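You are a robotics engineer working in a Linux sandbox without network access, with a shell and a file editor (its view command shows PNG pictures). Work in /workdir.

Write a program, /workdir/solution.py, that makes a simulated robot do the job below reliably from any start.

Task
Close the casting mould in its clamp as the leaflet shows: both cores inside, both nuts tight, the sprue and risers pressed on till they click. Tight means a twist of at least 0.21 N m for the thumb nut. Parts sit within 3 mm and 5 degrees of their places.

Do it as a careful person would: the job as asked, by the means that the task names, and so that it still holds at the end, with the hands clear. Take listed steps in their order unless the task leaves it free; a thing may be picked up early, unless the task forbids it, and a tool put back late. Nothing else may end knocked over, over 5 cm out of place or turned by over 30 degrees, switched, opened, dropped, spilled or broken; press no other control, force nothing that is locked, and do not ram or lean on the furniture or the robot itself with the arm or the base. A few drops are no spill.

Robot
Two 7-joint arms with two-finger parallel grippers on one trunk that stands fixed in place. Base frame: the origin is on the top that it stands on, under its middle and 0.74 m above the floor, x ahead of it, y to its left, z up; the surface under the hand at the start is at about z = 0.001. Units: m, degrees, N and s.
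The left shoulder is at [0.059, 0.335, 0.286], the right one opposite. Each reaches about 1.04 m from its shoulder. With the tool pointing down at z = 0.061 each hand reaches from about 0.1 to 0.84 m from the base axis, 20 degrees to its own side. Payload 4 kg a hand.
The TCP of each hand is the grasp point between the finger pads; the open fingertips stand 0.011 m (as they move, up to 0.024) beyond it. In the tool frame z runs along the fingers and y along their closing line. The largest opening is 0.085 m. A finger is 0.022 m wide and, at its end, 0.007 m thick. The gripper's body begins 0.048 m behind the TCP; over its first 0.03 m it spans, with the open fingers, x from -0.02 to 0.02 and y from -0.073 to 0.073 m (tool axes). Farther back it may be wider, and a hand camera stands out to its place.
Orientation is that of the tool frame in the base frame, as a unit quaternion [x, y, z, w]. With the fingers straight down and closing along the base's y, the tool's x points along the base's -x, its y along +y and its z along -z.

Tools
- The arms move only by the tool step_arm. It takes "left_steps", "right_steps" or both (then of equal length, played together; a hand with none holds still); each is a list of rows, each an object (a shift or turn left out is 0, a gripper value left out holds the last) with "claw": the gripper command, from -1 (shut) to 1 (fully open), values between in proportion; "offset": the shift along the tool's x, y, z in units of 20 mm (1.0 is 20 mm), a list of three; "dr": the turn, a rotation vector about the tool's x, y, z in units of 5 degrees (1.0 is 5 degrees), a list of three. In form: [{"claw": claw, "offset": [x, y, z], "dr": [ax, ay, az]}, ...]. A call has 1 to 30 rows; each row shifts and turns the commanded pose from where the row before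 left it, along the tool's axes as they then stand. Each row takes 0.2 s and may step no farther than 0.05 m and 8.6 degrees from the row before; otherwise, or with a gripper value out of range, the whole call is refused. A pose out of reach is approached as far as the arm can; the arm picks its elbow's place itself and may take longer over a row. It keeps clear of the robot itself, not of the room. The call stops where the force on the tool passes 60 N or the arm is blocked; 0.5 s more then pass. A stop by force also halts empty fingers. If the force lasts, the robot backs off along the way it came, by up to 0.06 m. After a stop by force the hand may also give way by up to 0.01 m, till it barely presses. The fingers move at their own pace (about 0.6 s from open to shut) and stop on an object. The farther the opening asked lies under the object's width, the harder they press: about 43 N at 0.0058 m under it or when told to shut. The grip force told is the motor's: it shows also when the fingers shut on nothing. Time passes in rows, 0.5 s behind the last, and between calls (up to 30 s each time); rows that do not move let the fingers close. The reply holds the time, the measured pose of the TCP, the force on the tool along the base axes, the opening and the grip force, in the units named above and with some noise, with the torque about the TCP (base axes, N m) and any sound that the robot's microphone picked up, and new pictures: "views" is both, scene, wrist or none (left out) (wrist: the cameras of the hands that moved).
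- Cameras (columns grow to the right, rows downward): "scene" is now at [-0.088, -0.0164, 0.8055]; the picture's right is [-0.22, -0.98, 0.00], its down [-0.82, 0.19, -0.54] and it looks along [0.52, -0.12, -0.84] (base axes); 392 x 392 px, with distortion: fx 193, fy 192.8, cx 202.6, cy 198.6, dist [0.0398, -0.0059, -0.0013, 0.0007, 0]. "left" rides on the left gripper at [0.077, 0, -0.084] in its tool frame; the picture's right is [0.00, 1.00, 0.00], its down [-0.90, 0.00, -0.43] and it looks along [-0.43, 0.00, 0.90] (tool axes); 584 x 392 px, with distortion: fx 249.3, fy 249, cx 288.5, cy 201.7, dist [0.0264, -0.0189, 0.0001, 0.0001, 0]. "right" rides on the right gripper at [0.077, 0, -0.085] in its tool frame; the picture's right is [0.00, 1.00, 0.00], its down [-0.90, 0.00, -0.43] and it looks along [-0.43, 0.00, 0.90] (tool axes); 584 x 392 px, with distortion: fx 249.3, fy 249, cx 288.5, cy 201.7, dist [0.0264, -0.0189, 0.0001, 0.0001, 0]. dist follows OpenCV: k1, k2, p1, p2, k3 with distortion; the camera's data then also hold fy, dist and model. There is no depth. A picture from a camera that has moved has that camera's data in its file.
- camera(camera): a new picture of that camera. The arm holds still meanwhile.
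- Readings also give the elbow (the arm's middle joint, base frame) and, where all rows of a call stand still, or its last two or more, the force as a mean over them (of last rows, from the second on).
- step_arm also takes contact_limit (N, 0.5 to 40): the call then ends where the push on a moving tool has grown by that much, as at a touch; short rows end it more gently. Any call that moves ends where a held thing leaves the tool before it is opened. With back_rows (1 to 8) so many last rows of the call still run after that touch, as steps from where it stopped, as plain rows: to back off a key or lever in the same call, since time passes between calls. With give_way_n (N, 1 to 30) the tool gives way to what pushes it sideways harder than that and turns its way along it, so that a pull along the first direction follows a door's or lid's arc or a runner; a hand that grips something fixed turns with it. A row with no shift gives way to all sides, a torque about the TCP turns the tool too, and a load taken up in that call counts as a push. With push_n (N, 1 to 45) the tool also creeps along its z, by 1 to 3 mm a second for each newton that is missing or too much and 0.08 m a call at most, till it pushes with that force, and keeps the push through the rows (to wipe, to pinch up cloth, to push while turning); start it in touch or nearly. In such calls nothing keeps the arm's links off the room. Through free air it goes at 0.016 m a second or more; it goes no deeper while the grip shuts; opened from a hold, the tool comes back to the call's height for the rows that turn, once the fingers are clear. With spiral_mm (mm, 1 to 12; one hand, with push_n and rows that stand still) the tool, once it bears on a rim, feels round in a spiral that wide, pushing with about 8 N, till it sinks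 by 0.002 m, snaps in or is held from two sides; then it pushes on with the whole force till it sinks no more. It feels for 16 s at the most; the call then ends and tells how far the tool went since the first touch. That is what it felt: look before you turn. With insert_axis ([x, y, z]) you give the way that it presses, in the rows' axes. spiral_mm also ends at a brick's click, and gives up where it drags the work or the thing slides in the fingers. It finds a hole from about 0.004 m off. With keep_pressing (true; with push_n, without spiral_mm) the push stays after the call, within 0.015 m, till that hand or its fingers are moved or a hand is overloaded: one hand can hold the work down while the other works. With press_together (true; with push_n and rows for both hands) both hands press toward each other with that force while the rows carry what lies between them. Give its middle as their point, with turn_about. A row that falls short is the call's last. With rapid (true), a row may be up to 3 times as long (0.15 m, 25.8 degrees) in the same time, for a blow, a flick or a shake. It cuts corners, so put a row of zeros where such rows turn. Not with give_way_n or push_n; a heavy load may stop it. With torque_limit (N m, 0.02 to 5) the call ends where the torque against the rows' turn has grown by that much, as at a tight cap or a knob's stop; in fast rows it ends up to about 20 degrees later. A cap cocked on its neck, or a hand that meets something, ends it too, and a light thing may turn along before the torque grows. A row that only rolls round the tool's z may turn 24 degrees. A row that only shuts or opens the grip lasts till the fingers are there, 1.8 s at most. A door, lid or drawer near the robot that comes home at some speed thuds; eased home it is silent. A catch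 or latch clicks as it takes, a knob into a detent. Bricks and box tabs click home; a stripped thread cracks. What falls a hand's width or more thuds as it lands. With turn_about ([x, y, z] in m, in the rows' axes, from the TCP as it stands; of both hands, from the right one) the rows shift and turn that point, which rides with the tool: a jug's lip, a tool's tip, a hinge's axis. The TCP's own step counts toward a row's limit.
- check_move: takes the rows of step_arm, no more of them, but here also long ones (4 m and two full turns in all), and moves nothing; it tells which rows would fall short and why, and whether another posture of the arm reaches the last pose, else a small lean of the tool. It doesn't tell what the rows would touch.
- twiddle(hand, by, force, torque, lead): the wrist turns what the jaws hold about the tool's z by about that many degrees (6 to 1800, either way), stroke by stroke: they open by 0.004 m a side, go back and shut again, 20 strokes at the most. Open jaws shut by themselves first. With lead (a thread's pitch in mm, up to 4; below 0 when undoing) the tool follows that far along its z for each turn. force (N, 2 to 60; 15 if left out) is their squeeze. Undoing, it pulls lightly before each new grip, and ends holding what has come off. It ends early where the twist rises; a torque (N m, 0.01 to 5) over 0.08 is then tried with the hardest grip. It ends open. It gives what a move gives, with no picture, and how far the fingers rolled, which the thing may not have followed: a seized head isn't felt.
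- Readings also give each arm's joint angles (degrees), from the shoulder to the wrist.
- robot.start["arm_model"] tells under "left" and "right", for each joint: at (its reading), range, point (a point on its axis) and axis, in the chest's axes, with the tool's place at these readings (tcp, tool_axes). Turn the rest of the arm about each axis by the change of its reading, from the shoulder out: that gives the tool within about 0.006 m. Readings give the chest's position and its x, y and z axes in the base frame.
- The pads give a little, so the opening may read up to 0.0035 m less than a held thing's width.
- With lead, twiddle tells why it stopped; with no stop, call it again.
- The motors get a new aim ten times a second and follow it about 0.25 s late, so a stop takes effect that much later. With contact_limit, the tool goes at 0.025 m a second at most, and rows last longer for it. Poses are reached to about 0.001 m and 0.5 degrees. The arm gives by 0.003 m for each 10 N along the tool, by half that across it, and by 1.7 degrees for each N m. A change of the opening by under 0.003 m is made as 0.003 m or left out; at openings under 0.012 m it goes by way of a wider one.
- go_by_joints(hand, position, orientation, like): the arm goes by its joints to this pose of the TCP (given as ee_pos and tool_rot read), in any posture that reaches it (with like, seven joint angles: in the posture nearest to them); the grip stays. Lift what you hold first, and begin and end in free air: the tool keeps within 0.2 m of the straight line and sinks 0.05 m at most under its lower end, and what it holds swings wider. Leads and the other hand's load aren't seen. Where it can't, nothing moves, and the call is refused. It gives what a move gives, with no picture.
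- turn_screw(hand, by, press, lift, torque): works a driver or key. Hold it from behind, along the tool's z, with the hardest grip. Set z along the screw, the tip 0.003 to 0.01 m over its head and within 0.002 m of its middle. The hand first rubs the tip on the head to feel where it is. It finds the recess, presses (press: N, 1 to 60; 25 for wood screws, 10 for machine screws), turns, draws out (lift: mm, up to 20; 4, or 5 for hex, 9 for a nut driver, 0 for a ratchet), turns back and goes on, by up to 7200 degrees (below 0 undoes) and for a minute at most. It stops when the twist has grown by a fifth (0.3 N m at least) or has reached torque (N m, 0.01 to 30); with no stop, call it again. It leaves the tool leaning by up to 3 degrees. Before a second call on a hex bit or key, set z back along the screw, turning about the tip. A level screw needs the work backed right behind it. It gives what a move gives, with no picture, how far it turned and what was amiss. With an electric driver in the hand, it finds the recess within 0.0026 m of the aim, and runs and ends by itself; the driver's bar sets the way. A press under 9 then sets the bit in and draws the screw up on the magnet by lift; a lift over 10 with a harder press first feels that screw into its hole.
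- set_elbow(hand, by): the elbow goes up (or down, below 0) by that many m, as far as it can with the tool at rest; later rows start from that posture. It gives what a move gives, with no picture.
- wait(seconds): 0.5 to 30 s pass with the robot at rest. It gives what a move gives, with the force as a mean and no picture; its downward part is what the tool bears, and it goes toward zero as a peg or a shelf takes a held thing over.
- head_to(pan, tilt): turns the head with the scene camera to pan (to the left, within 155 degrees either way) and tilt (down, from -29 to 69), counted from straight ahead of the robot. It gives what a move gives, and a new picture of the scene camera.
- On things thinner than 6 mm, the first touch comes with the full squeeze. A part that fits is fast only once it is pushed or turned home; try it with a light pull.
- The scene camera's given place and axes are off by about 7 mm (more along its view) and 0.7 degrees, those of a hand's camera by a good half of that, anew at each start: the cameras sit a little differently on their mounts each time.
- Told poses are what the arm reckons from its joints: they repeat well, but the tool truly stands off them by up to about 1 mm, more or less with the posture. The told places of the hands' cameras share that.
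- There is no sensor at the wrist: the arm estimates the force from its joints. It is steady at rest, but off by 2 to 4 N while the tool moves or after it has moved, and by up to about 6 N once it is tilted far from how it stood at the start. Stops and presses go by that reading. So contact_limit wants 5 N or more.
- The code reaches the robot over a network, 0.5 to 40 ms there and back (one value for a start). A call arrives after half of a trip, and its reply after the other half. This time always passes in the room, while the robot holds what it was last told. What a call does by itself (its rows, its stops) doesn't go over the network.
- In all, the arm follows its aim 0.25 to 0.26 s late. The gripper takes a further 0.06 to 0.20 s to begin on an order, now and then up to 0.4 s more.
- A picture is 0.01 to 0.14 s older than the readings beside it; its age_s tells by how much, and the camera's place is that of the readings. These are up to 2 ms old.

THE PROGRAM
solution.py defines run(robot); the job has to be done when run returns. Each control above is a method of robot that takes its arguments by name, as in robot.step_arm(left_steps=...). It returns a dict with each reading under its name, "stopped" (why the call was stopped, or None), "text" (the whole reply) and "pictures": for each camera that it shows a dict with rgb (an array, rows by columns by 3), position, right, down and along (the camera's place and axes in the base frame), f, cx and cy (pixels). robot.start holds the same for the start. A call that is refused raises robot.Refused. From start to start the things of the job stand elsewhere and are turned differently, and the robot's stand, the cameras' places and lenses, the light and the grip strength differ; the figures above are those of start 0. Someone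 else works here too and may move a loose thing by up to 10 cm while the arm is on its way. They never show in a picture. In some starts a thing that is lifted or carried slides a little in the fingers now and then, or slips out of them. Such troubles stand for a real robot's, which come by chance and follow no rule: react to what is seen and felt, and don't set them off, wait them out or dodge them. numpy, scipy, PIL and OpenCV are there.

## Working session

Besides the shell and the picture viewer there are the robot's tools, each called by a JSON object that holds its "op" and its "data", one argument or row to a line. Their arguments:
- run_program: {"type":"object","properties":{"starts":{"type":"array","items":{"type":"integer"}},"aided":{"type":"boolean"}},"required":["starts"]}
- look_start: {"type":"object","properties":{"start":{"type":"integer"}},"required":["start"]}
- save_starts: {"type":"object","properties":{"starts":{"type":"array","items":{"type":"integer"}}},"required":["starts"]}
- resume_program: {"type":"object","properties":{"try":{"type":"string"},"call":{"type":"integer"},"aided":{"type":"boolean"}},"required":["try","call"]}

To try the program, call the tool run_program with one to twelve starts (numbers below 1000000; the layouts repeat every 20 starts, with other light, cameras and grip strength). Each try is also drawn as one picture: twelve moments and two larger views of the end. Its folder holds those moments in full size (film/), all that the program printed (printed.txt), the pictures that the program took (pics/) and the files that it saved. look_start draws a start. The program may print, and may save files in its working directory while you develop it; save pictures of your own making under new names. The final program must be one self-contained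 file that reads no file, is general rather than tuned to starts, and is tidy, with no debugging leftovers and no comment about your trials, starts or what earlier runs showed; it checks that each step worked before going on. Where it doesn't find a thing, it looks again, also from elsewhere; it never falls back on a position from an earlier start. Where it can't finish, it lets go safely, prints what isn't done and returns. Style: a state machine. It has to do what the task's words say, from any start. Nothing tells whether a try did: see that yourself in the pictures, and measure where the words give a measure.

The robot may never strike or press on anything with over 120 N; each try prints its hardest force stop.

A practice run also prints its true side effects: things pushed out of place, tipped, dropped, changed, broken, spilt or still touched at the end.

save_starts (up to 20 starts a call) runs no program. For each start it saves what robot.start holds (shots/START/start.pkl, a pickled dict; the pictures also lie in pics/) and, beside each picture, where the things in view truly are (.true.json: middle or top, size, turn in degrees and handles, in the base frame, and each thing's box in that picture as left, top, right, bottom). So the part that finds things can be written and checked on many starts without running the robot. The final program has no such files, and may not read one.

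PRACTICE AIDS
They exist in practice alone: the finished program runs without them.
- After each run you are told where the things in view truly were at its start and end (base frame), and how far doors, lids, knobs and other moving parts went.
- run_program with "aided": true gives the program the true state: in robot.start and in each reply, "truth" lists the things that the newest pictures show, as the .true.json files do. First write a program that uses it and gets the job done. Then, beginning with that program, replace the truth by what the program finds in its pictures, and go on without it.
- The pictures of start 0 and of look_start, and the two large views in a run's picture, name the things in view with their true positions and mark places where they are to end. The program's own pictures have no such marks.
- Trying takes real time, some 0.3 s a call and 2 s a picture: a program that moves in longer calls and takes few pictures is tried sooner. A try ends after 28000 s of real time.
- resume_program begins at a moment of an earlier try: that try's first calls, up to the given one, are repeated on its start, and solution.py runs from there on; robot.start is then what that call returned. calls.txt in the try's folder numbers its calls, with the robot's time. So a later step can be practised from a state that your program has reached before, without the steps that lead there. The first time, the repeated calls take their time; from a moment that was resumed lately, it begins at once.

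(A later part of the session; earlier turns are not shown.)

```bash
cd /workdir; cat dev/x_debug.py dev/show.py dev/theld.py dev/ed.py dev/tplan.py; ls runs; ls runs/016*
```

```text
# ================================================================ DEV ONLY
import pickle, time, os, traceback
np.set_printoptions(precision=2, suppress=True, linewidth=200)
DBG = dict(n=0, job=None, state='', last=None)
import builtins
_LOG = None
def _log(*a):
    global _LOG
    _LOG = _LOG or open('log.txt', 'w')
    builtins.print('%6.1f' % DBG['job'].arms[0].readings['t'], *a, file=_LOG, flush=True)
def print(*a):
    _log('!!', *a); builtins.print('%.0f' % DBG['job'].arms[0].readings['t'], *a)
def _pose(p):
    return '[%.1f %.1f %.1f] y%.1f l%.1f' % (*(p[:3, 3] * 1e3), tool_yaw(p), lean(p))
def _mark(view, part, pose):
    if hasattr(view, 'file'):
        view.items.append((part.name, pose)); _save(view)
def _save(v):
    pickle.dump(dict(rgb=v.rgb, focal=v.focal, centre=v.centre, dist=v.dist, told=v.told, camera=v.camera, tool=v.tool, opening=v.opening, items=v.items, truth=v.truth, built=v.built), open(v.file, 'wb'))
_look = Arm.look
def look(self):
    v = _look(self); v.file = 'v%03d_%s_%s.pkl' % (DBG['n'], DBG['state'], self.name[0]); DBG['n'] += 1
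    v.items = []; v.built = [(t.part.name, t.pose) for t in DBG['job'].bench.built] if DBG['job'].bench else []; v.opening = self.read('opening'); v.truth = self.readings.get('truth'); _save(v); DBG['last'] = v; return v
Arm.look = look
_call = Arm.call
def call(self, method, **kw):
    r = _call(self, method, **kw)
    opts = {k: v for k, v in kw.items() if k in ('contact_limit', 'push_n', 'spiral_mm', 'torque_limit', 'give_way_n')}
    extra = [l[:200] for l in r['text'].split('\n') if not l.startswith(('left_', 'right_', 'chest', 'head', 't:')) and 'joints allow' not in l] if method != 'camera' else []
    if opts or r['stopped'] or r.get('sound'):
        _log('     ', opts, _pose(self.pose), 'F', self.read('force'), 'T', self.read('ft_torque'), 'op', self.read('opening'), self.read('finger_force'), ' | '.join(e.split('; the commanded')[0] for e in extra))
    return r
Arm.call = call
_can = Arm.can_move
def can(self, goals):
    ok = _can(self, goals)
    if not ok: DBG['cannot'] = DBG.get('cannot', 0) + 1
    return ok
Arm.can_move = can
_find_held = find_held
def find_held(view, part, held, covers):
    h, s = _find_held(view, part, held, covers); _mark(view, part, view.tool @ h)
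    _log('    held %.2f' % s, h[:3, 3] * 1e3, 'change', (h[:3, 3] - held[:3, 3]) * 1e3, turn_between(np.eye(4), h @ inv(held)), view.file[:4]); return h, s
_refine = refine
def refine(views, thing, spread, *a, **k):
    r = _refine(views, thing, spread, *a, **k)
    if not DBG.get('quiet'):
        _log('    fit %s %.2f' % (thing.part.name[:5], r.score), _pose(r.pose), 'moved', (r.middle - thing.middle) * 1e3, views[-1].file[:4]); _mark(views[-1], thing.part, r.pose)
    return r
_search = search
def search(*a, **k):
    DBG['quiet'] = True; r = _search(*a, **k); DBG['quiet'] = False; return r
_fit_mount = fit_mount
def fit_mount(views, clamp):
    r = _fit_mount(views, clamp); _log('    mount', r[0][:3, 3] * 1e3, turn_between(np.eye(4), r[0]), _pose(r[1]), '%.2f' % r[2]); return r
def _dump(j):
    b = j.bench
    pickle.dump(dict(mounts=[a.mount for a in j.arms], arm=j.arms.index(j.arm), edges=(b.near, b.far, b.right, b.left), built=[(t.part.name, t.pose) for t in b.built], tight=j.nuts_tight), open('state_%07.1f.pkl' % j.arms[0].readings['t'], 'wb'))
def _restore(j, f):
    d = pickle.load(open(f, 'rb')); P = {p.name: p for p in (CLAMP, LOWER, CORE, UPPER, BAR, NUT, SPRUE, RISER)}
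    for a, m in zip(j.arms, d['mounts']): a.mount = m
    j.arm = j.arms[d['arm']]; j.bench = Bench(j.arms, d['built'][0][1], d['edges']); j.bench.built = [Thing(P[n], p) for n, p in d['built']]; j.bench.update(); j.nuts_tight = d['tight']
def _wrap(name):
    f = getattr(Job, name)
    def g(self):
        DBG['state'] = name; t0 = time.process_time()
        if name == 'next_step': _dump(self)
        else: _log(name, self.arm.name[0], self.step.part.name if self.bench and len(self.bench.built) < len(STEPS) else '')
        r = f(self)
        if name == 'find_clamp': _log('    mat', np.array([self.bench.near, self.bench.far, self.bench.right, self.bench.left]) * 1e3)
        if name == 'survey':
            _log('    loose', ', '.join('%s %.2f (%.0f %.0f) l%.0f' % (t.part.name[:5], t.score, *t.middle[:2] * 1e3, lean(t.pose)) for t in self.bench.loose), 'cpu %.1f' % (time.process_time() - t0))
            for t in self.bench.loose: _mark(DBG['last'], t.part, t.pose)
        if name == 'examine':
            m = self.move; _mark(DBG['last'], self.target.part, self.target.pose)
            _log('    target %.2f' % self.target.score, _pose(self.target.pose), 'plan', m.arm.name[0], 'cost %.0f op %.0f' % (m.cost, m.opening * 1e3), 'tw %.0f>%.0f' % (m.arm.polar(self.target.pose @ m.grasp)[2], m.arm.polar(m.goal @ m.grasp)[2]), 'tilt %.0f' % (180 - lean(self.target.pose @ m.grasp)), 'seat' if m.into_seat else _pose(m.goal), 'cpu %.1f' % (time.process_time() - t0), 'cannot', DBG.pop('cannot', 0), DBG['last'].file[:4])
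        if name in ('insert',): _log('    over seat %.2f' % (self.height_over_seat() * 1e3))
        return r
    g.__name__ = name; setattr(Job, name, g)
for _n in 'prepare find_clamp next_step survey examine approach grasp carry set_down align insert press release check run_down tighten recover finish give_up'.split():
    _wrap(_n)
RESUME = None
def run(robot):
    j = DBG['job'] = Job(robot)
    if RESUME:
        _restore(j, RESUME); j.prepare = j.next_step
    j.run()
import pickle,sys,glob
sys.path.insert(0,'/workdir/dev')
exec(''.join(open(f'/workdir/dev/{f}.py').read() for f in ('s10_geom','s20_parts','s30_view')))
from mont import mont
PARTS={p.name:p for p in (CLAMP,LOWER,CORE,UPPER,BAR,NUT,SPRUE,RISER)}
def loadv(f):
    d=pickle.load(open(f,'rb')); t=d['told']
    v=View(dict(rgb=d['rgb'],f=d['focal'][0],fy=d['focal'][1],cx=d['centre'][0],cy=d['centre'][1],dist=d['dist'],right=t[:3,0],down=t[:3,1],along=t[:3,2],position=t[:3,3]),d['tool'],d.get('opening',0.05))
    v.camera=d['camera']; v.items=d['items']; v.name=f.split('/')[-1][:-4]; return v
def overlay(v,items,size=380,pad=14,full=False,marks=True):
    P=[]
    for n,pose in items:
        sh=PARTS[n].shape; P.append(v.project(apply(pose,sh.samples[sh.seen_from(apply(inv(pose),v.eye)),:3])))
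    if full or not P: x0,y0,x1,y1=0,0,*v.rgb.shape[1::-1]
    else:
        x0,y0=np.maximum(P[0].min(0)-pad,0).astype(int);x1,y1=(P[0].max(0)+pad).astype(int)
    im=v.rgb[y0:y1,x0:x1,::-1]
    if im.size==0: return np.zeros((size,size,3),np.uint8)
    s=size/max(im.shape[:2]); im=cv2.resize(im,None,fx=s,fy=s,interpolation=cv2.INTER_CUBIC)
    if marks:
      for i,px in enumerate(P):
        for p in px[::1 if s>2 else 2]: cv2.circle(im,tuple(np.round(((p-[x0,y0]+.5)*s-.5)*16).astype(int)),10,(255,255,0) if i==0 else (0,255,0),-1,cv2.LINE_AA,4)
    im=cv2.rotate(im,cv2.ROTATE_180); cv2.putText(im,getattr(v,'name',''),(3,14),0,0.45,(0,255,255),1); return im
if __name__=='__main__':
    import argparse
    a=argparse.ArgumentParser();a.add_argument('f',nargs='+');a.add_argument('-o',default='/workdir/a.png');a.add_argument('-c',type=int,default=4);a.add_argument('-s',type=int,default=340);a.add_argument('-p',type=int,default=20);a.add_argument('-F',action='store_true');a.add_argument('-n',action='store_true')
    a=a.parse_args(); vs=[loadv(f) for f in a.f]
    mont([overlay(v,v.items,a.s,a.p,a.F,not a.n) for v in vs],a.o,a.c,rot=False)
import sys,glob,time
sys.path.insert(0,'/workdir/dev')
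exec(''.join(open(f).read() for f in sorted(glob.glob('/workdir/dev/s[0-9]*.py'))))
import show
show.View=View
np.set_printoptions(precision=1,suppress=True,linewidth=200)
P={p.name:p for p in (CLAMP,LOWER,CORE,UPPER,BAR,NUT,SPRUE,RISER)}
tests=[(0,0,0),(0,3,0),(0,6,0),(0,10,0),(0,0,8),(0,0,-8),(2,4,-12),(-3,3,5)]
for f in sys.argv[1:]:
    v=show.loadv(f); name,pose=v.items[0]; part=P[name]; import pickle; d=pickle.load(open(f,'rb'))
    if part.soft: part=replace(part,shape=part.shape.narrowed(d['opening']/part.width))
    covers=[(P[n].shape,p) for n,p in d.get('built',[])]
    true=inv(v.tool)@pose; pivot=frame([0,0,fingertip(part.width)-8*MM]); out=[]
    for x,z,t in tests:
        prior=pivot@inv(nudge([x*MM,0,z*MM,0,t,0]))@inv(pivot)@true
        h,s=find_held(v,part,prior,covers)
        e=(h[:3,3]-true[:3,3])*1e3; out.append('%4.1f,%4.1f,%3.0f(%.2f)'%(e[0],e[2],turn_between(np.eye(4),h@inv(true))[1],s))
    print(f.split('/')[-1][:-4].ljust(16),name[:5],' '.join(out),flush=True)
def sub(f,a,b,n=1):
    s=open(f).read(); assert s.count(a)>=1,(f,a); open(f,'w').write(s.replace(a,b,n))
def between(f,a,b,new):
    s=open(f).read(); i=s.index(a); j=s.index(b,i) if b else len(s); open(f,'w').write(s[:i]+new+s[j:])
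import sys,glob,time,json,pickle
exec(''.join(open(f).read() for f in sorted(glob.glob('/workdir/dev/s[0-9]*.py'))))
NAMES={'lower mould half':LOWER,'window core':CORE,'upper mould half':UPPER,'clamp bar':BAR,'thumb nut':NUT,'vent riser':RISER,'pouring sprue':SPRUE}
def truth_pose(t):
    part=NAMES[t['name']]
    pitch=min(part.pitches,key=lambda p:abs(p-t['tilt'])) if part not in (RISER,SPRUE) else part.pitches[1]
    yaw=t['yaw']+(180 if part is SPRUE else 0)
    return part,shifted(frame(yaw=yaw+(180 if part is RISER else 0)*1)@resting(part,frame(pitch=pitch)),[*t['centre'][:2],TABLE])
def load(s):
    T={}
    for c in ['scene','left','right']:
        for t in json.load(open(f'/workdir/shots/{s}/pics/000_{c}.true.json'))['things']: T[(t['name'],tuple(t['centre']))]=t
    st=pickle.load(open(f'/workdir/shots/{s}/start.pkl','rb'))
    REF={'mould leaflet':(0.592,-0.005),'model coal wagon':(0.368,0.325),'loft floor':(0.393,-0.346),'model railway signal':(0.443,0.349),'sluice gate':(0.298,-0.326),'scenic mill base':(0.323,-0.631),'scenic river base':(0.343,0.635)}
    t=sorted([t for t in T.values() if t['name'] in REF],key=lambda t:t['name']=='mould leaflet')[0]
    leaf=np.array(t['centre'][:2])-REF[t['name']]+REF['mould leaflet']
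    arms=[Arm(None,st,n) for n in ('left','right')]
    for a in arms: put(a,a.rest)
    b=Bench(arms,frame([leaf[0]-0.254,leaf[1],TABLE],90),np.array([-166,154,-238,238])*MM)
    b.loose=[Thing(*truth_pose(t)) for t in T.values() if t['name'] in NAMES]
    return b
def put(a,pose):
    a.readings[a.name+'_ee_pos']=pose[:3,3].copy(); a.readings[a.name+'_tool_rot']=Rotation.from_matrix(pose[:3,:3]).as_quat()
def play(s):
    b=load(s); arm=b.arms[1]; out=[]; t0=time.process_time()
    for step in STEPS[1:]:
        seat=b.built[step.base].pose@frame(np.array(step.seat)*MM)
        things=[t for t in b.loose if t.part is step.part]; line=''
        if things:
            thing=things[0]
            for _ in range(5):
                put(arm,tool_pose(apply(b.centre,[-0.02,0,0.32]),180))
                moves=b.plan(thing,seat,arm)
                if not moves: line+=' NONE(%.0f,%.0f)'%(*thing.middle[:2]*1e3,); break
                m=moves[0]
                if m.arm is not arm: put(arm,arm.rest); arm=m.arm
                kind='S' if m.into_seat else 'U' if abs(lean(m.goal)-lean(thing.pose))>45 else 'R%.0f/%.0f'%(m.width*1e3,180-lean(thing.pose@m.grasp))
                line+=' %s%s:%.0f'%(arm.name[0],kind,m.cost)
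                if m.into_seat: break
                thing.pose=m.goal
            b.loose.remove(thing)
        b.built.append(Thing(step.part,seat)); out.append(step.part.name[:2]+line)
    print(s,' |'.join(out),'cpu %.0f'%(time.process_time()-t0),flush=True)
if __name__=='__main__':
    for s in sys.argv[1:]: play(int(s))
002_start1
003_start0
004_start0
005_start0
006_start0
007_start0
008_start0
009_start0
010_start0
011_start0
012_start0
013_start1
013_start14
013_start6
014_start0
015_start0
016_start0
016_start1
016_start2
016_start3
runs/016_start0:
calls.txt
film
film.png
log.txt
pics
printed.txt
solution.py
state_00058.0.pkl
state_00096.2.pkl
state_00132.8.pkl
state_00153.3.pkl
state_00181.5.pkl
state_00200.1.pkl
state_00219.0.pkl
state_00237.1.pkl
state_00255.9.pkl
state_00274.8.pkl
state_00293.9.pkl
state_00312.8.pkl
v000_find_clamp_l.pkl
v001_find_clamp_l.pkl
v002_find_clamp_l.pkl
v003_find_clamp_l.pkl
v004_find_clamp_l.pkl
v005_find_clamp_l.pkl
v006_find_clamp_r.pkl
v007_find_clamp_r.pkl
v008_find_clamp_r.pkl
v009_find_clamp_r.pkl
v010_survey_r.pkl
v011_examine_r.pkl
v012_approach_r.pkl
v013_carry_r.pkl
v014_align_r.pkl
v015_check_r.pkl
v016_survey_r.pkl
v017_examine_r.pkl
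v018_approach_r.pkl
v019_carry_r.pkl
v020_align_r.pkl
v021_check_r.pkl
v022_survey_r.pkl
v023_examine_r.pkl
v024_approach_r.pkl
v025_survey_r.pkl
v026_examine_l.pkl
v027_approach_l.pkl
v028_survey_l.pkl
v029_examine_l.pkl
v030_approach_l.pkl
v031_survey_l.pkl
v032_examine_l.pkl
v033_approach_l.pkl
v034_survey_l.pkl
v035_examine_l.pkl
v036_approach_l.pkl
v037_survey_l.pkl
v038_examine_l.pkl
v039_approach_l.pkl
v040_survey_l.pkl
v041_examine_l.pkl
v042_approach_l.pkl
v043_survey_l.pkl
v044_examine_l.pkl
v045_approach_l.pkl
v046_survey_l.pkl
v047_examine_l.pkl
v048_approach_l.pkl
v049_survey_l.pkl
v050_examine_l.pkl
v051_approach_l.pkl

runs/016_start1:
calls.txt
film
film.png
log.txt
pics
printed.txt
solution.py
state_00060.7.pkl
state_00079.2.pkl
state_00094.2.pkl
state_00109.4.pkl
state_00124.1.pkl
state_00138.8.pkl
state_00153.4.pkl
state_00168.0.pkl
state_00182.0.pkl
state_00196.5.pkl
v000_find_clamp_l.pkl
v001_find_clamp_l.pkl
v002_find_clamp_l.pkl
v003_find_clamp_l.pkl
v004_find_clamp_l.pkl
v005_find_clamp_l.pkl
v006_find_clamp_r.pkl
v007_find_clamp_r.pkl
v008_find_clamp_r.pkl
v009_find_clamp_r.pkl
v010_survey_r.pkl
v011_survey_r.pkl
v012_survey_r.pkl
v013_survey_r.pkl
v014_survey_r.pkl
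v015_survey_r.pkl
v016_survey_r.pkl
v017_survey_r.pkl
v018_survey_r.pkl
v019_survey_r.pkl

runs/016_start2:
calls.txt
film
film.png
log.txt
pics
printed.txt
solution.py
state_00072.8.pkl
state_00121.8.pkl
state_00157.9.pkl
state_00207.6.pkl
state_00260.7.pkl
state_00306.4.pkl
state_00342.7.pkl
state_00371.2.pkl
state_00693.6.pkl
state_00774.0.pkl
state_00869.1.pkl
state_00882.4.pkl
state_00898.3.pkl
state_00914.4.pkl
state_00928.3.pkl
state_00950.2.pkl
state_00978.7.pkl
state_01012.2.pkl
state_01045.6.pkl
state_01077.3.pkl
v000_find_clamp_l.pkl
v001_find_clamp_r.pkl
v002_find_clamp_r.pkl
v003_find_clamp_r.pkl
v004_find_clamp_r.pkl
v005_find_clamp_r.pkl
v006_find_clamp_r.pkl
v007_find_clamp_l.pkl
v008_find_clamp_l.pkl
v009_find_clamp_l.pkl
v010_find_clamp_l.pkl
v011_survey_l.pkl
v012_examine_r.pkl
v013_approach_r.pkl
v014_carry_r.pkl
v015_align_r.pkl
v016_check_r.pkl
v017_survey_r.pkl
v018_examine_r.pkl
v019_approach_r.pkl
v020_carry_r.pkl
v021_align_r.pkl
v022_check_r.pkl
v023_survey_r.pkl
v024_survey_r.pkl
v025_examine_r.pkl
v026_approach_r.pkl
v027_carry_r.pkl
v028_align_r.pkl
v029_check_r.pkl
v030_survey_r.pkl
v031_examine_r.pkl
v032_approach_r.pkl
v033_carry_r.pkl
v034_align_r.pkl
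v035_check_r.pkl
v036_survey_r.pkl
v037_examine_l.pkl
v038_approach_l.pkl
v039_carry_l.pkl
v040_align_l.pkl
v041_check_l.pkl
v042_survey_l.pkl
v043_examine_l.pkl
v044_approach_l.pkl
v045_carry_l.pkl
v046_align_l.pkl
v047_check_l.pkl
v048_survey_l.pkl
v049_examine_l.pkl
v050_approach_l.pkl
v051_carry_l.pkl
v052_align_l.pkl
v053_check_l.pkl
v054_run_down_l.pkl
v055_run_down_l.pkl
v056_run_down_l.pkl
v057_run_down_l.pkl
v058_run_down_l.pkl
v059_run_down_l.pkl
v060_run_down_l.pkl
v061_tighten_l.pkl
v062_tighten_l.pkl
v063_tighten_l.pkl
v064_tighten_l.pkl
v065_tighten_l.pkl
v066_tighten_l.pkl
v067_survey_l.pkl
v068_examine_l.pkl
v069_approach_l.pkl
v070_carry_l.pkl
v071_set_down_l.pkl
v072_examine_l.pkl
v073_approach_l.pkl
v074_carry_l.pkl
v075_set_down_l.pkl
v076_examine_l.pkl
v077_approach_l.pkl
v078_carry_l.pkl
v079_align_l.pkl
v080_check_l.pkl
v081_survey_l.pkl
v082_examine_l.pkl
v083_approach_l.pkl
v084_carry_l.pkl
v085_set_down_l.pkl
v086_examine_l.pkl
v087_approach_l.pkl
v088_carry_l.pkl
v089_set_down_l.pkl
v090_examine_l.pkl
v091_approach_l.pkl
v092_carry_l.pkl
v093_align_l.pkl
v094_check_l.pkl
v095_check_l.pkl
v096_survey_l.pkl
v097_examine_l.pkl
v098_survey_l.pkl
v099_survey_l.pkl
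v100_examine_l.pkl
v101_survey_l.pkl
v102_survey_l.pkl
v103_examine_l.pkl
v104_survey_l.pkl
v105_survey_l.pkl
v106_examine_l.pkl
v107_survey_l.pkl
v108_survey_l.pkl
v109_survey_l.pkl
v110_examine_l.pkl
v111_survey_l.pkl
v112_survey_l.pkl
v113_survey_l.pkl
v114_survey_l.pkl
v115_examine_l.pkl
v116_survey_l.pkl
v117_survey_l.pkl
v118_survey_l.pkl
v119_survey_l.pkl
v120_survey_l.pkl
v121_examine_l.pkl
v122_survey_l.pkl
v123_survey_l.pkl
v124_survey_l.pkl
v125_survey_l.pkl
v126_survey_l.pkl
v127_examine_l.pkl
v128_survey_l.pkl
v129_survey_l.pkl
v130_survey_l.pkl
v131_survey_l.pkl
v132_survey_l.pkl
v133_examine_l.pkl
v134_survey_l.pkl
v135_survey_l.pkl
v136_survey_l.pkl
v137_survey_l.pkl
v138_survey_l.pkl
v139_survey_l.pkl
v140_survey_l.pkl
v141_examine_r.pkl

runs/016_start3:
calls.txt
film
film.png
log.txt
pics
printed.txt
solution.py
state_00058.3.pkl
state_00095.3.pkl
state_00126.2.pkl
state_00185.2.pkl
state_00217.8.pkl
state_00253.4.pkl
state_00285.3.pkl
state_00329.8.pkl
state_00692.5.pkl
state_00778.1.pkl
state_00789.5.pkl
state_00801.4.pkl
state_00822.8.pkl
state_00839.8.pkl
state_00869.9.pkl
state_00905.6.pkl
state_00940.2.pkl
state_00975.0.pkl
state_01021.3.pkl
v000_find_clamp_l.pkl
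v001_find_clamp_l.pkl
v002_find_clamp_l.pkl
v003_find_clamp_l.pkl
v004_find_clamp_l.pkl
v005_find_clamp_l.pkl
v006_find_clamp_r.pkl
v007_find_clamp_r.pkl
v008_find_clamp_r.pkl
v009_find_clamp_r.pkl
v010_survey_r.pkl
v011_examine_r.pkl
v012_approach_r.pkl
v013_carry_r.pkl
v014_align_r.pkl
v015_check_r.pkl
v016_survey_r.pkl
v017_examine_r.pkl
v018_approach_r.pkl
v019_carry_r.pkl
v020_align_r.pkl
v021_check_r.pkl
v022_survey_r.pkl
v023_examine_r.pkl
v024_approach_r.pkl
v025_carry_r.pkl
v026_align_r.pkl
v027_carry_r.pkl
v028_align_r.pkl
v029_check_r.pkl
v030_survey_r.pkl
v031_examine_r.pkl
v032_approach_r.pkl
v033_carry_r.pkl
v034_align_r.pkl
v035_align_r.pkl
v036_check_r.pkl
v037_survey_r.pkl
v038_examine_r.pkl
v039_approach_r.pkl
v040_carry_r.pkl
v041_align_r.pkl
v042_check_r.pkl
v043_survey_r.pkl
v044_examine_r.pkl
v045_approach_r.pkl
v046_carry_r.pkl
v047_align_r.pkl
v048_check_r.pkl
v049_survey_r.pkl
v050_examine_l.pkl
v051_approach_l.pkl
v052_carry_l.pkl
v053_align_l.pkl
v054_check_l.pkl
v055_run_down_l.pkl
v056_run_down_l.pkl
v057_run_down_l.pkl
v058_run_down_l.pkl
v059_run_down_l.pkl
v060_run_down_l.pkl
v061_tighten_l.pkl
v062_tighten_l.pkl
v063_tighten_l.pkl
v064_tighten_l.pkl
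v065_tighten_l.pkl
v066_tighten_l.pkl
v067_tighten_l.pkl
v068_tighten_l.pkl
v069_tighten_l.pkl
v070_tighten_l.pkl
v071_tighten_l.pkl
v072_tighten_l.pkl
v073_tighten_l.pkl
v074_survey_l.pkl
v075_examine_l.pkl
v076_approach_l.pkl
v077_carry_l.pkl
v078_set_down_l.pkl
v079_examine_l.pkl
v080_approach_l.pkl
v081_carry_l.pkl
v082_set_down_l.pkl
v083_examine_l.pkl
v084_approach_l.pkl
v085_carry_l.pkl
v086_align_l.pkl
v087_check_l.pkl
v088_survey_l.pkl
v089_examine_l.pkl
v090_survey_l.pkl
v091_examine_l.pkl
v092_survey_l.pkl
v093_examine_r.pkl
v094_survey_r.pkl
v095_survey_r.pkl
v096_examine_r.pkl
v097_survey_r.pkl
v098_survey_r.pkl
v099_examine_l.pkl
v100_survey_l.pkl
v101_survey_l.pkl
v102_survey_l.pkl
v103_survey_l.pkl
v104_examine_r.pkl
v105_survey_r.pkl
v106_survey_r.pkl
v107_survey_r.pkl
v108_survey_r.pkl
v109_examine_l.pkl
v110_survey_l.pkl
v111_survey_l.pkl
v112_survey_l.pkl
v113_survey_l.pkl
v114_survey_l.pkl
v115_examine_l.pkl
v116_survey_l.pkl
v117_survey_l.pkl
v118_survey_l.pkl
v119_survey_l.pkl
v120_survey_l.pkl
v121_survey_l.pkl
v122_examine_r.pkl
v123_survey_r.pkl
v124_survey_r.pkl
v125_survey_r.pkl
v126_survey_r.pkl
v127_survey_r.pkl
v128_survey_r.pkl
v129_examine_r.pkl
```

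View /workdir/runs/016_start2/film.png

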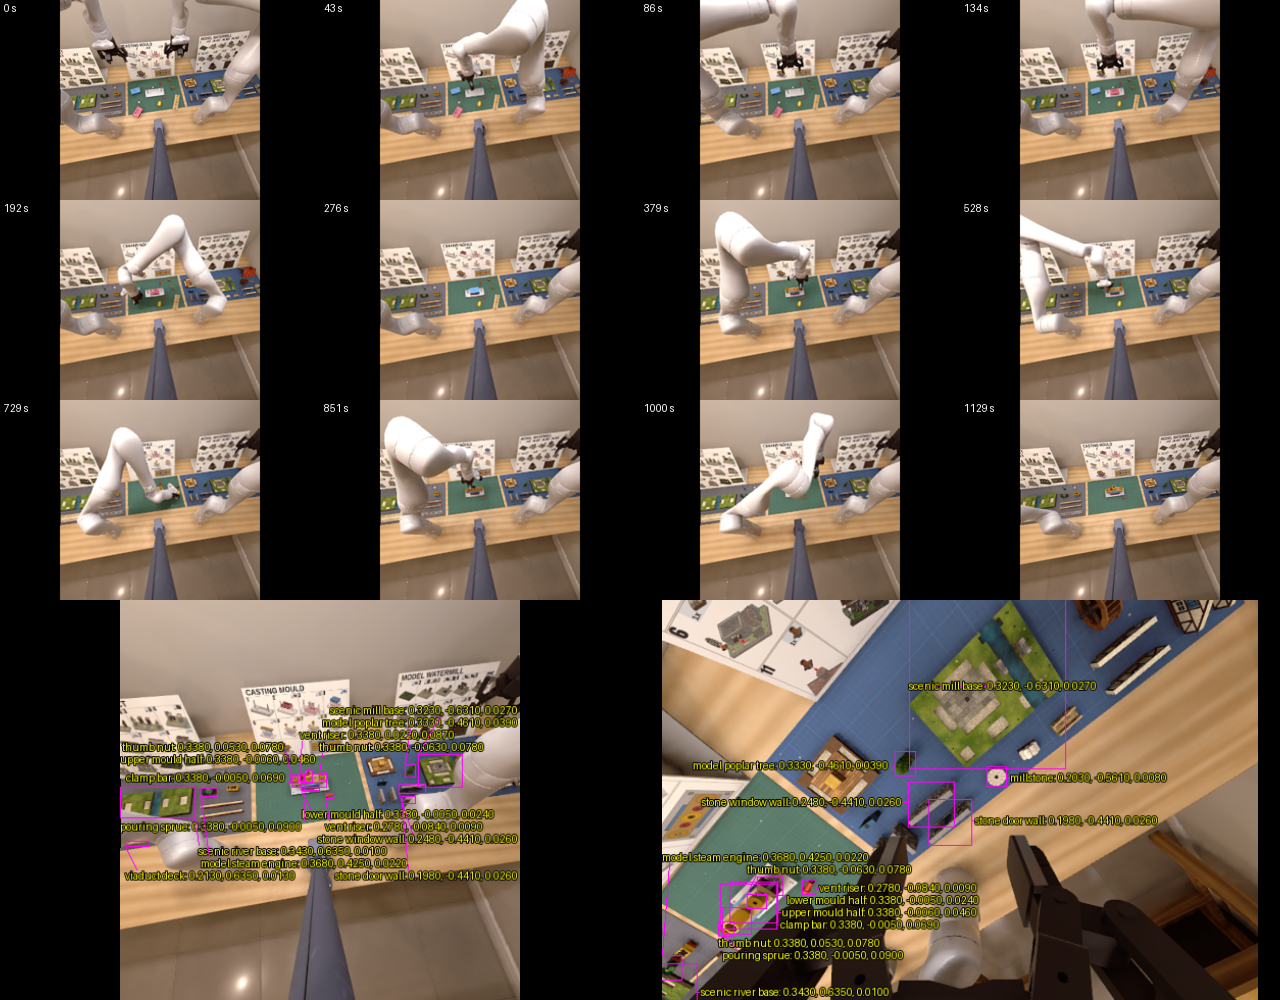

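```bash
cd /workdir; cut -c1-230 runs/016_start2/log.txt | head -60; grep -n "run_down" runs/016_start2/log.txt | head -2
```

```text
   0.0 prepare l 
  20.1 find_clamp l 
  51.9     mount [-1.12  0.53 -2.08] [-0.27  0.49  0.19] [338.1 -4.8 2.0] y-269.8 l0.0 0.85
  72.8     mount [-1.07 -1.03  8.39] [ 0.5   0.02 -0.08] [338.8 -4.6 2.0] y89.9 l0.0 0.91
  72.8     mat [-166.  154. -234.  238.]
  72.8 survey l lower mould half
  79.7     loose core 1.00 (390 4) l0, upper 0.97 (375 160) l0, thumb 0.96 (455 -156) l0, thumb 0.91 (366 -172) l0, lower 0.87 (178 154) l0, sprue 0.83 (225 -31) l90, core 0.77 (262 138) l0, clamp 0.71 (220 -176) l0, riser 0.70 (4
  79.7 examine l lower mould half
 100.3     target 0.87 [177.5 152.5 1.6] y-214.5 l0.0 plan r cost 29 op 64 tw 249>220 tilt 0 seat cpu 1.3 cannot 14 v012
 100.3 approach r lower mould half
 104.8     fit lower 0.73 [177.4 152.7 1.6] y-214.6 l0.0 moved [-0.08  0.17 -0.  ] v013
 104.8     fit lower 0.70 [177.5 152.6 1.5] y-214.6 l0.0 moved [ 0.08 -0.11 -0.09] v013
 104.8 grasp r lower mould half
 106.6       {'contact_limit': 9} [178.1 152.9 31.2] y-34.7 l179.9 F [-0.6, 1.0, 0.4] T [-0.14, -0.09, 0.11] op 0.0641 0.1 
 108.2 carry r lower mould half
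 109.4     held 0.89 [ 0.63  0.45 30.21] change [ 0.15  0.45 -0.39] [-0.01  0.18 -0.18] v014
 113.6 align r lower mould half
 113.6     held 0.92 [ 0.8   0.76 30.49] change [0.16 0.32 0.29] [-0.03  0.29  0.08] v015
 113.6     fit clamp 0.65 [338.5 -5.1 1.9] y-269.7 l0.0 moved [-0.33 -0.41 -0.08] v015
 117.9 insert r lower mould half
 119.6       {'contact_limit': 6} [337.6 -5.8 42.1] y-89.8 l179.7 F [-2.9, 0.6, 3.5] T [-0.18, -0.1, -0.02] op 0.0475 51.3 
 119.6     over seat -0.40
 119.6 release r lower mould half
 121.8 check r lower mould half
 121.8     fit lower 1.00 [338.0 -5.3 11.1] y-269.6 l0.1 moved [-0.88 -0.64 -0.88] v016
 121.8 survey r core
 126.8     loose core 0.96 (389 4) l0, thumb 0.95 (455 -155) l0, upper 0.82 (374 160) l0, thumb 0.82 (367 -172) l0, riser 0.79 (440 -64) l94, sprue 0.75 (225 -31) l90, riser 0.68 (279 -84) l94, clamp 0.59 (221 -177) l0, core 0.46 
 126.8 examine r core
 137.0     target 1.00 [389.8 3.5 2.1] y30.9 l0.1 plan r cost 96 op 20 tw 165>219 tilt 0 seat cpu 0.6 cannot 0 v018
 137.0 approach r core
 140.1     fit core 0.98 [390.3 3.4 2.1] y31.3 l0.1 moved [ 0.48 -0.05  0.01] v019
 140.1     fit core 0.94 [389.9 3.4 1.9] y31.4 l0.1 moved [-0.4  -0.02 -0.19] v019
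 142.8 grasp r core
 144.3       {'contact_limit': 9} [390.1 3.6 43.0] y-148.5 l179.9 F [-1.8, 0.6, 0.7] T [0.04, -0.08, 0.35] op 0.0199 0.0 
 145.4 carry r core
 146.6     held 0.89 [-0.08 -0.11 41.31] change [ 0.32 -0.1   0.2 ] [ 0.02 -0.84 -0.01] v020
 150.1 align r core
 150.1     held 0.85 [-0.27  0.74 41.41] change [-0.19  0.84  0.1 ] [-0.16 -0.39  0.08] v021
 150.1     fit lower 0.87 [338.4 -4.8 12.0] y-269.7 l0.0 moved [-0.41 -0.16 -0.03] v021
 154.2 insert r core
 155.9       {'contact_limit': 6} [337.6 6.9 65.2] y-89.5 l178.7 F [-2.8, 0.5, 2.1] T [-0.09, -0.25, 0.02] op 0.0132 51.6 
 155.9     over seat -0.21
 155.9 release r core
 157.9 check r core
 157.9     fit core 0.93 [337.7 8.2 24.5] y-269.9 l0.2 moved [-1.16  0.9   0.54] v022
 157.9 survey r core
 172.8     loose upper 0.97 (375 161) l0, thumb 0.92 (455 -155) l0, riser 0.78 (440 -64) l94, sprue 0.76 (225 -31) l90, riser 0.71 (279 -84) l94, thumb 0.71 (368 -171) l0, core 0.68 (263 138) l0, clamp 0.67 (222 -177) l0, core 0.4
 172.8 examine r core
 184.9     target 1.00 [262.2 137.7 2.0] y68.8 l0.0 plan r cost 20 op 27 tw 182>221 tilt 0 seat cpu 0.3 cannot 0 v025
 184.9 approach r core
 187.8     fit core 0.97 [262.7 138.0 2.2] y68.7 l0.0 moved [0.45 0.26 0.14] v026
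 187.8     fit core 1.00 [262.4 137.6 1.6] y68.9 l0.1 moved [-0.34 -0.37 -0.55] v026
 187.8 grasp r core
 189.3       {'contact_limit': 9} [261.8 137.8 39.9] y-111.1 l179.9 F [-0.5, 1.4, 0.6] T [-0.11, 0.04, 0.06] op 0.0269 0.0 
 190.4 carry r core
 191.6     held 0.75 [-0.19  0.12 38.31] change [-0.27  0.13  0.04] [-0.02 -0.6  -0.  ] v027
 195.2 align r core
 195.2     held 0.88 [-0.53  0.11 38.35] change [-0.34 -0.01  0.04] [-0.   -0.37  0.01] v028
 195.2     fit lower 0.99 [338.0 -4.9 12.0] y-269.6 l0.0 moved [-0.84 -0.27 -0.04] v028
 200.6 insert r core
148: 371.2 run_down l sprue
```

```bash
cd /workdir; for s in 2 3; do awk '/ tighten /{f=1} f&&/ survey /{exit} f' runs/016_start$s/log.txt | grep -v "contact_limit" | sed -E 's/F \[[^]]*\] //' | cut -c1-200; done
```

```text
 600.4 tighten l sprue
 602.0     fit thumb 0.79 [338.6 53.4 70.7] y-263.4 l0.0 moved [-0.27  0.08  0.09] v061
 602.0     fit thumb 0.80 [338.7 53.4 70.7] y-262.7 l0.0 moved [-0.26  0.08  0.09] v061
 602.0     fit thumb 0.80 [338.7 53.4 70.8] y-261.6 l0.0 moved [-0.26  0.1   0.12] v061
 609.1       {'torque_limit': 0.4} [338.3 53.0 103.0] y-150.3 l179.8 T [0.23, -0.36, 0.03] op 0.0288 51.9 
 614.0     fit thumb 0.85 [338.7 -62.6 71.1] y87.6 l0.0 moved [-0.12  0.06  0.66] v062
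 614.0     fit thumb 0.85 [338.7 -62.6 71.1] y88.7 l0.0 moved [-0.13  0.07  0.69] v062
 614.0     fit thumb 0.85 [338.7 -62.6 71.1] y-243.0 l0.0 moved [-0.13  0.06  0.66] v062
 622.1       {'torque_limit': 0.4} [337.6 -63.6 103.8] y-219.7 l180.0 T [0.3, -0.41, 0.06] op 0.0269 51.7 
 629.0     fit thumb 0.81 [338.6 53.5 70.8] y-263.5 l0.0 moved [-0.28  0.1   0.21] v063
 629.0     fit thumb 0.81 [338.6 53.5 70.8] y-262.7 l0.0 moved [-0.27  0.11  0.22] v063
 629.0     fit thumb 0.82 [338.6 53.5 70.8] y-261.8 l0.0 moved [-0.28  0.12  0.23] v063
 637.4       {'torque_limit': 0.4} [338.1 52.2 102.4] y-210.6 l179.8 T [0.09, -0.31, -0.05] op 0.0269 51.8 
 643.7     fit thumb 0.83 [338.8 -62.6 70.6] y87.4 l0.0 moved [-0.01  0.06 -0.08] v064
 643.7     fit thumb 0.83 [338.8 -62.6 70.6] y88.8 l0.0 moved [-0.01  0.05 -0.08] v064
 643.7     fit thumb 0.84 [338.8 -62.6 70.6] y-243.2 l0.0 moved [-0.01  0.05 -0.09] v064
 651.6       {'torque_limit': 0.4} [339.2 -63.6 102.7] y-179.9 l179.7 T [0.02, -0.34, -0.1] op 0.0288 51.6 stopped in row 10 (left hand): the torque grew by the amount asked
 656.2       {'torque_limit': 0.4} [338.5 -64.1 102.9] y-213.1 l179.8 T [0.18, -0.42, -0.52] op 0.0269 51.7 stopped in row 9 (left hand): the torque grew by the amount asked
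 663.8     fit thumb 0.79 [338.6 53.4 70.3] y-263.3 l0.0 moved [-0.31  0.04 -0.02] v065
 663.8     fit thumb 0.80 [338.6 53.4 70.3] y-262.3 l0.0 moved [-0.3   0.05 -0.02] v065
 663.8     fit thumb 0.79 [338.6 53.4 70.4] y-261.5 l0.0 moved [-0.29  0.06  0.02] v065
 672.9       {'torque_limit': 0.4} [339.6 51.4 102.3] y-203.1 l179.7 T [0.03, -0.38, 0.17] op 0.0269 51.3 stopped in row 13 (left hand): the torque grew by the amount asked
 675.8       {'torque_limit': 0.4} [339.7 51.3 102.5] y-203.3 l179.5 T [0.05, -0.36, 0.16] op 0.0269 51.3 stopped in row 2 (left hand): the torque grew by the amount asked
 682.5     fit thumb 0.85 [338.8 -62.5 70.3] y-267.5 l0.0 moved [0.03 0.11 0.04] v066
 682.5     fit thumb 0.85 [338.8 -62.6 70.3] y-266.8 l0.0 moved [0.03 0.1  0.03] v066
 682.5     fit thumb 0.81 [338.8 -62.5 70.4] y-239.0 l0.0 moved [0.04 0.14 0.12] v066
 688.6       {'torque_limit': 0.4} [339.3 -62.0 102.6] y-142.7 l179.7 T [0.32, 0.0, -0.72] op 0.0276 51.2 stopped in row 6 (left hand): the torque grew by the amount asked
 691.6       {'torque_limit': 0.4} [339.5 -62.1 102.7] y-148.5 l179.8 T [0.25, -0.23, 0.0] op 0.0269 52.0 stopped in row 4 (left hand): the torque grew by the amount asked
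 501.1 tighten l sprue
 502.8     fit thumb 0.70 [338.1 53.6 70.5] y-265.1 l0.0 moved [ 0.12  0.23 -0.46] v061
 502.8     fit thumb 0.71 [338.1 53.6 70.6] y-260.2 l0.0 moved [ 0.13  0.24 -0.43] v061
 502.8     fit thumb 0.71 [338.1 53.6 70.5] y-257.2 l0.0 moved [ 0.1   0.23 -0.52] v061
 510.2       {'torque_limit': 0.4} [337.9 53.2 102.6] y-150.5 l179.9 T [0.1, 0.19, 0.13] op 0.0288 44.9 
 515.2     fit thumb 0.79 [338.2 -62.4 70.6] y89.9 l0.0 moved [0.03 0.25 0.06] v062
 515.2     fit thumb 0.80 [338.2 -62.4 70.6] y-268.5 l0.0 moved [0.   0.25 0.  ] v062
 515.2     fit thumb 0.80 [338.2 -62.4 70.6] y-242.0 l0.0 moved [0.05 0.25 0.05] v062
 522.3       {'torque_limit': 0.4} [338.2 -63.0 103.2] y-220.1 l179.8 T [0.0, 0.31, 0.19] op 0.0288 44.4 
 529.3     fit thumb 0.70 [338.1 53.6 70.4] y-263.6 l0.0 moved [0.1  0.26 0.01] v063
 529.3     fit thumb 0.71 [338.0 53.6 70.4] y-262.1 l0.0 moved [0.08 0.26 0.01] v063
 529.3     fit thumb 0.71 [338.0 53.6 70.4] y-259.8 l0.0 moved [0.03 0.24 0.02] v063
 538.7       {'torque_limit': 0.4} [338.3 52.6 102.8] y-210.4 l179.7 T [-0.24, -0.07, 0.05] op 0.0285 44.5 
 545.1     fit thumb 0.79 [338.3 -62.4 70.5] y88.8 l0.0 moved [0.09 0.24 0.32] v064
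 545.1     fit thumb 0.77 [338.2 -62.5 70.2] y-259.7 l0.0 moved [0.   0.16 0.08] v064
 545.1     fit thumb 0.78 [338.2 -62.4 70.4] y-245.6 l0.0 moved [0.05 0.18 0.23] v064
 552.4       {'torque_limit': 0.4} [338.3 -63.2 103.4] y-219.8 l179.9 T [-0.03, 0.1, 0.01] op 0.0267 44.8 
 559.3     fit thumb 0.71 [338.2 53.6 69.9] y-265.6 l0.0 moved [ 0.23  0.23 -0.01] v065
 559.3     fit thumb 0.72 [338.2 53.6 70.0] y-260.8 l0.0 moved [0.26 0.23 0.05] v065
 559.3     fit thumb 0.70 [338.2 53.6 69.8] y-254.3 l0.0 moved [ 0.2   0.18 -0.12] v065
 566.4       {'torque_limit': 0.4} [338.3 52.8 102.6] y-210.7 l179.6 T [-0.26, 0.26, 0.04] op 0.0288 44.8 
 572.8     fit thumb 0.78 [338.2 -62.4 70.0] y-269.9 l0.0 moved [ 0.06  0.22 -0.11] v066
 572.8     fit thumb 0.79 [338.2 -62.4 69.9] y-268.4 l0.0 moved [ 0.04  0.19 -0.16] v066
 572.8     fit thumb 0.78 [338.2 -62.4 69.9] y-245.5 l0.0 moved [ 0.01  0.21 -0.17] v066
 581.1       {'torque_limit': 0.4} [338.2 -63.0 101.2] y-220.0 l180.0 T [-0.02, 0.47, 0.14] op 0.0288 44.5 
 588.1     fit thumb 0.69 [338.1 53.6 70.2] y-266.3 l0.0 moved [0.17 0.21 0.63] v067
 588.1     fit thumb 0.69 [338.1 53.6 70.2] y-264.2 l0.0 moved [0.17 0.2  0.6 ] v067
 588.1     fit thumb 0.70 [338.1 53.5 70.0] y-253.4 l0.0 moved [0.16 0.15 0.45] v067
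 595.4       {'torque_limit': 0.4} [337.7 53.3 101.6] y-210.0 l179.8 T [-0.43, 0.01, 0.15] op 0.0267 44.2 
 601.7     fit thumb 0.79 [338.4 -62.5 69.8] y-269.4 l0.0 moved [0.22 0.13 0.25] v068
 601.7     fit thumb 0.80 [338.4 -62.5 69.7] y-267.3 l0.0 moved [0.17 0.13 0.17] v068
 601.7     fit thumb 0.78 [338.4 -62.5 69.7] y-242.1 l0.0 moved [0.21 0.13 0.23] v068
 610.5       {'torque_limit': 0.4} [338.7 -63.7 102.0] y-220.2 l179.8 T [-0.23, 0.2, 0.13] op 0.0285 44.7 
 617.5     fit thumb 0.68 [338.1 53.6 69.6] y-265.6 l0.0 moved [0.18 0.18 0.02] v069
 617.5     fit thumb 0.70 [338.2 53.6 69.7] y-260.5 l0.0 moved [0.22 0.22 0.04] v069
 617.5     fit thumb 0.70 [338.1 53.6 69.5] y-258.3 l0.0 moved [ 0.18  0.2  -0.07] v069
 624.5       {'torque_limit': 0.4} [338.4 52.6 102.0] y-210.6 l179.9 T [0.11, 0.42, 0.13] op 0.0285 44.6 
 630.9     fit thumb 0.80 [338.2 -62.4 69.5] y-270.0 l0.0 moved [-0.02  0.22  0.24] v070
 630.9     fit thumb 0.81 [338.1 -62.4 69.4] y-268.5 l0.0 moved [-0.05  0.21  0.19] v070
 630.9     fit thumb 0.79 [338.2 -62.4 69.5] y-242.4 l0.0 moved [-0.02  0.21  0.21] v070
 638.2       {'torque_limit': 0.4} [337.8 -63.2 101.7] y-219.3 l179.6 T [-0.01, -0.01, 0.5] op 0.0267 45.3 
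 645.2     fit thumb 0.70 [338.1 53.6 68.9] y-265.9 l0.0 moved [ 0.19  0.22 -0.23] v071
 645.2     fit thumb 0.70 [338.2 53.6 68.9] y-260.9 l0.0 moved [ 0.24  0.25 -0.21] v071
 645.2     fit thumb 0.71 [338.1 53.6 68.8] y-256.8 l0.0 moved [ 0.18  0.21 -0.31] v071
 653.2       {'torque_limit': 0.4} [337.7 53.3 101.2] y-208.2 l179.7 T [0.07, 0.16, 0.11] op 0.0267 45.0 stopped in row 13 (left hand): the torque grew by the amount asked
 656.4       {'torque_limit': 0.4} [337.8 53.3 101.0] y-209.7 l179.7 T [-0.06, -0.07, -0.25] op 0.0267 44.9 stopped in row 2 (left hand): the torque grew by the amount asked
 662.8     fit thumb 0.80 [338.1 -62.3 69.1] y89.0 l0.0 moved [-0.1   0.29  0.08] v072
 662.8     fit thumb 0.79 [338.1 -62.3 69.1] y-269.8 l0.0 moved [-0.12  0.28  0.06] v072
 662.8     fit thumb 0.78 [338.0 -62.4 69.1] y-244.0 l0.0 moved [-0.17  0.26  0.04] v072
 670.8       {'torque_limit': 0.4} [338.6 -62.7 101.5] y-163.8 l180.0 T [-0.18, 0.13, -0.52] op 0.0267 44.9 stopped in row 9 (left hand): the torque grew by the amount asked
 674.3       {'torque_limit': 0.4} [338.9 -62.8 101.7] y-165.7 l179.9 T [-0.16, -0.1, -0.09] op 0.0267 44.8 stopped in row 3 (left hand): the torque grew by the amount asked
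 679.9     fit thumb 0.68 [338.3 53.6 68.1] y85.9 l0.0 moved [ 0.34  0.17 -0.26] v073
 679.9     fit thumb 0.64 [338.3 53.5 68.1] y-254.1 l0.0 moved [ 0.31  0.15 -0.31] v073
 679.9     fit thumb 0.70 [338.3 53.6 68.2] y-248.3 l0.0 moved [ 0.31  0.2  -0.23] v073
 687.1       {'torque_limit': 0.4} [338.1 53.4 100.1] y-127.7 l179.7 T [-0.01, 0.37, -0.6] op 0.0272 45.2 stopped in row 6 (left hand): the torque grew by the amount asked
 690.0       {'torque_limit': 0.4} [338.4 53.7 100.0] y-131.3 l179.8 T [0.08, 0.16, -0.15] op 0.0267 44.9 stopped in row 3 (left hand): the torque grew by the amount asked
```

```bash
cd /workdir; awk '/ run_down /{f=1} f&&/ tighten /{exit} f' runs/016_start2/log.txt | sed -E 's/F \[[^]]*\] //' | cut -c1-170 | awk '!/fit thumb/ || ++n%3==0' | head -40; grep -n "!!" runs/016_start3/log.txt | head -5; grep -B3 -A6 "did not go" runs/016_start3/log.txt | cut -c1-260 | head -30
```

```text
 371.2 run_down l sprue
 376.4     fit thumb 0.86 [338.9 -62.5 78.1] y-259.9 l0.0 moved [0.15 0.16 0.06] v054
 379.3       {'contact_limit': 9} [338.7 -62.5 110.5] y-100.1 l179.7 T [0.34, -0.44, 0.19] op 0.0367 0.0 
 384.8       {'torque_limit': 0.4} [337.3 -62.7 109.9] y-10.3 l180.0 T [0.22, -0.54, -0.01] op 0.0269 17.7 
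 400.7       {'torque_limit': 0.4} [336.6 -62.7 108.3] y-10.1 l179.7 T [0.17, -0.36, 0.05] op 0.0269 19.6 
 414.2       {'torque_limit': 0.4} [337.0 -62.9 107.4] y-10.2 l179.9 T [0.11, -0.12, 0.11] op 0.0269 20.4 
 426.8       {'torque_limit': 0.4} [336.6 -62.7 106.8] y-10.6 l179.8 T [0.56, -0.17, -0.17] op 0.0269 20.1 
 434.1     fit thumb 0.77 [338.5 -62.6 73.8] y-258.8 l0.0 moved [-0.26  0.08 -0.51] v055
 439.8       {'torque_limit': 0.4} [336.6 -62.9 105.1] y-10.0 l179.7 T [0.47, -0.35, 0.09] op 0.0269 20.1 
 454.9       {'torque_limit': 0.4} [336.6 -62.7 103.4] y-10.4 l179.9 T [0.24, -0.48, 0.04] op 0.0269 19.9 
 465.7       {'torque_limit': 0.4} [337.1 -63.0 102.7] y-10.4 l179.9 T [0.17, -0.26, -0.06] op 0.0269 20.0 
 475.2       {'torque_limit': 0.4} [337.8 -62.9 102.9] y-130.1 l180.0 T [0.35, -0.36, -0.09] op 0.0269 19.9 
 478.4     fit thumb 0.73 [338.7 -62.6 71.2] y-257.3 l0.0 moved [-0.12  0.04  0.29] v056
 481.0       {'torque_limit': 0.4} [338.8 -63.3 101.8] y-190.2 l179.9 T [0.13, -0.37, 0.02] op 0.0271 15.5 
 486.2     fit thumb 0.79 [338.8 -62.6 70.4] y-243.4 l0.0 moved [-0.03  0.04 -0.54] v057
 489.7     fit thumb 0.87 [338.8 53.4 78.0] y-260.2 l0.0 moved [-0.12  0.02 -0.03] v058
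 493.9       {'contact_limit': 9} [338.7 53.4 109.8] y-90.4 l179.7 T [0.14, -0.54, 0.07] op 0.0377 0.0 
 500.0       {'torque_limit': 0.4} [337.4 52.9 110.0] y-0.8 l179.8 T [0.27, -0.11, 0.19] op 0.0269 19.6 
 513.1       {'torque_limit': 0.4} [336.6 53.1 108.7] y-0.6 l179.7 T [0.24, -0.1, 0.09] op 0.0269 20.0 
 528.2       {'torque_limit': 0.4} [336.8 52.9 107.1] y-0.6 l179.8 T [0.26, -0.27, -0.03] op 0.0269 20.0 
 542.0       {'torque_limit': 0.4} [336.9 53.0 106.2] y-0.7 l179.7 T [0.43, 0.0, -0.12] op 0.0269 19.5 
 549.0     fit thumb 0.82 [339.0 53.4 74.1] y-262.6 l0.0 moved [ 0.04  0.08 -0.14] v059
 556.0       {'torque_limit': 0.4} [336.7 53.2 105.4] y-0.6 l179.7 T [0.32, -0.36, 0.01] op 0.0269 19.9 
 567.9       {'torque_limit': 0.4} [337.4 53.2 104.7] y-0.3 l179.6 T [0.35, -0.22, 0.12] op 0.0269 19.7 
 581.6       {'torque_limit': 0.4} [337.5 53.2 103.7] y-0.5 l179.8 T [0.05, -0.4, -0.1] op 0.0269 19.9 
 593.7       {'torque_limit': 0.4} [338.3 52.1 102.7] y-210.6 l179.6 T [0.15, -0.37, -0.15] op 0.0269 20.5 
 599.2     fit thumb 0.84 [338.8 53.4 70.6] y-261.2 l0.0 moved [-0.15  0.06 -0.21] v060
63: 165.6 !! insert: the core did not go into its seat
312: 786.5 !! examine: no way to take the riser
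317: 798.4 !! examine: no way to take the riser
322: 819.9 !! examine: no way to take the riser
327: 836.9 !! examine: no way to take the riser
 157.1 insert r core
 158.3       {'contact_limit': 6} [338.1 -16.6 68.1] y-90.3 l176.8 F [-0.5, 2.7, 0.3] T [-0.43, 0.13, -0.26] op 0.0127 44.8 stopped in row 3 (right hand): the force on the tool changed by as much as was asked
 165.6       {'push_n': 10, 'spiral_mm': 3} [337.1 -14.2 62.8] y-89.7 l176.7 F [1.2, 0.3, 2.2] T [0.04, 0.19, -0.28] op 0.0127 44.6 the right tool went since the first touch: [-0.0012, 0.002, -0.0052] | stopped in row 3 (right hand): it sank and bears again, o
 165.6 !! insert: the core did not go into its seat
 165.6 recover r core
 166.6 carry r core
 167.7     held 0.73 [-2.53  0.02 43.37] change [-4.59 -0.16  7.91] [ 0.04  2.71 -0.01] v027
 169.7 align r core
 169.7     held 0.83 [-2.68 -0.13 43.34] change [-0.15 -0.15 -0.02] [ 0.03  0.2  -0.01] v028
 169.7     fit lower 0.99 [337.7 -5.0 12.0] y-269.9 l0.0 moved [-0.34 -0.42 -0.03] v028
```

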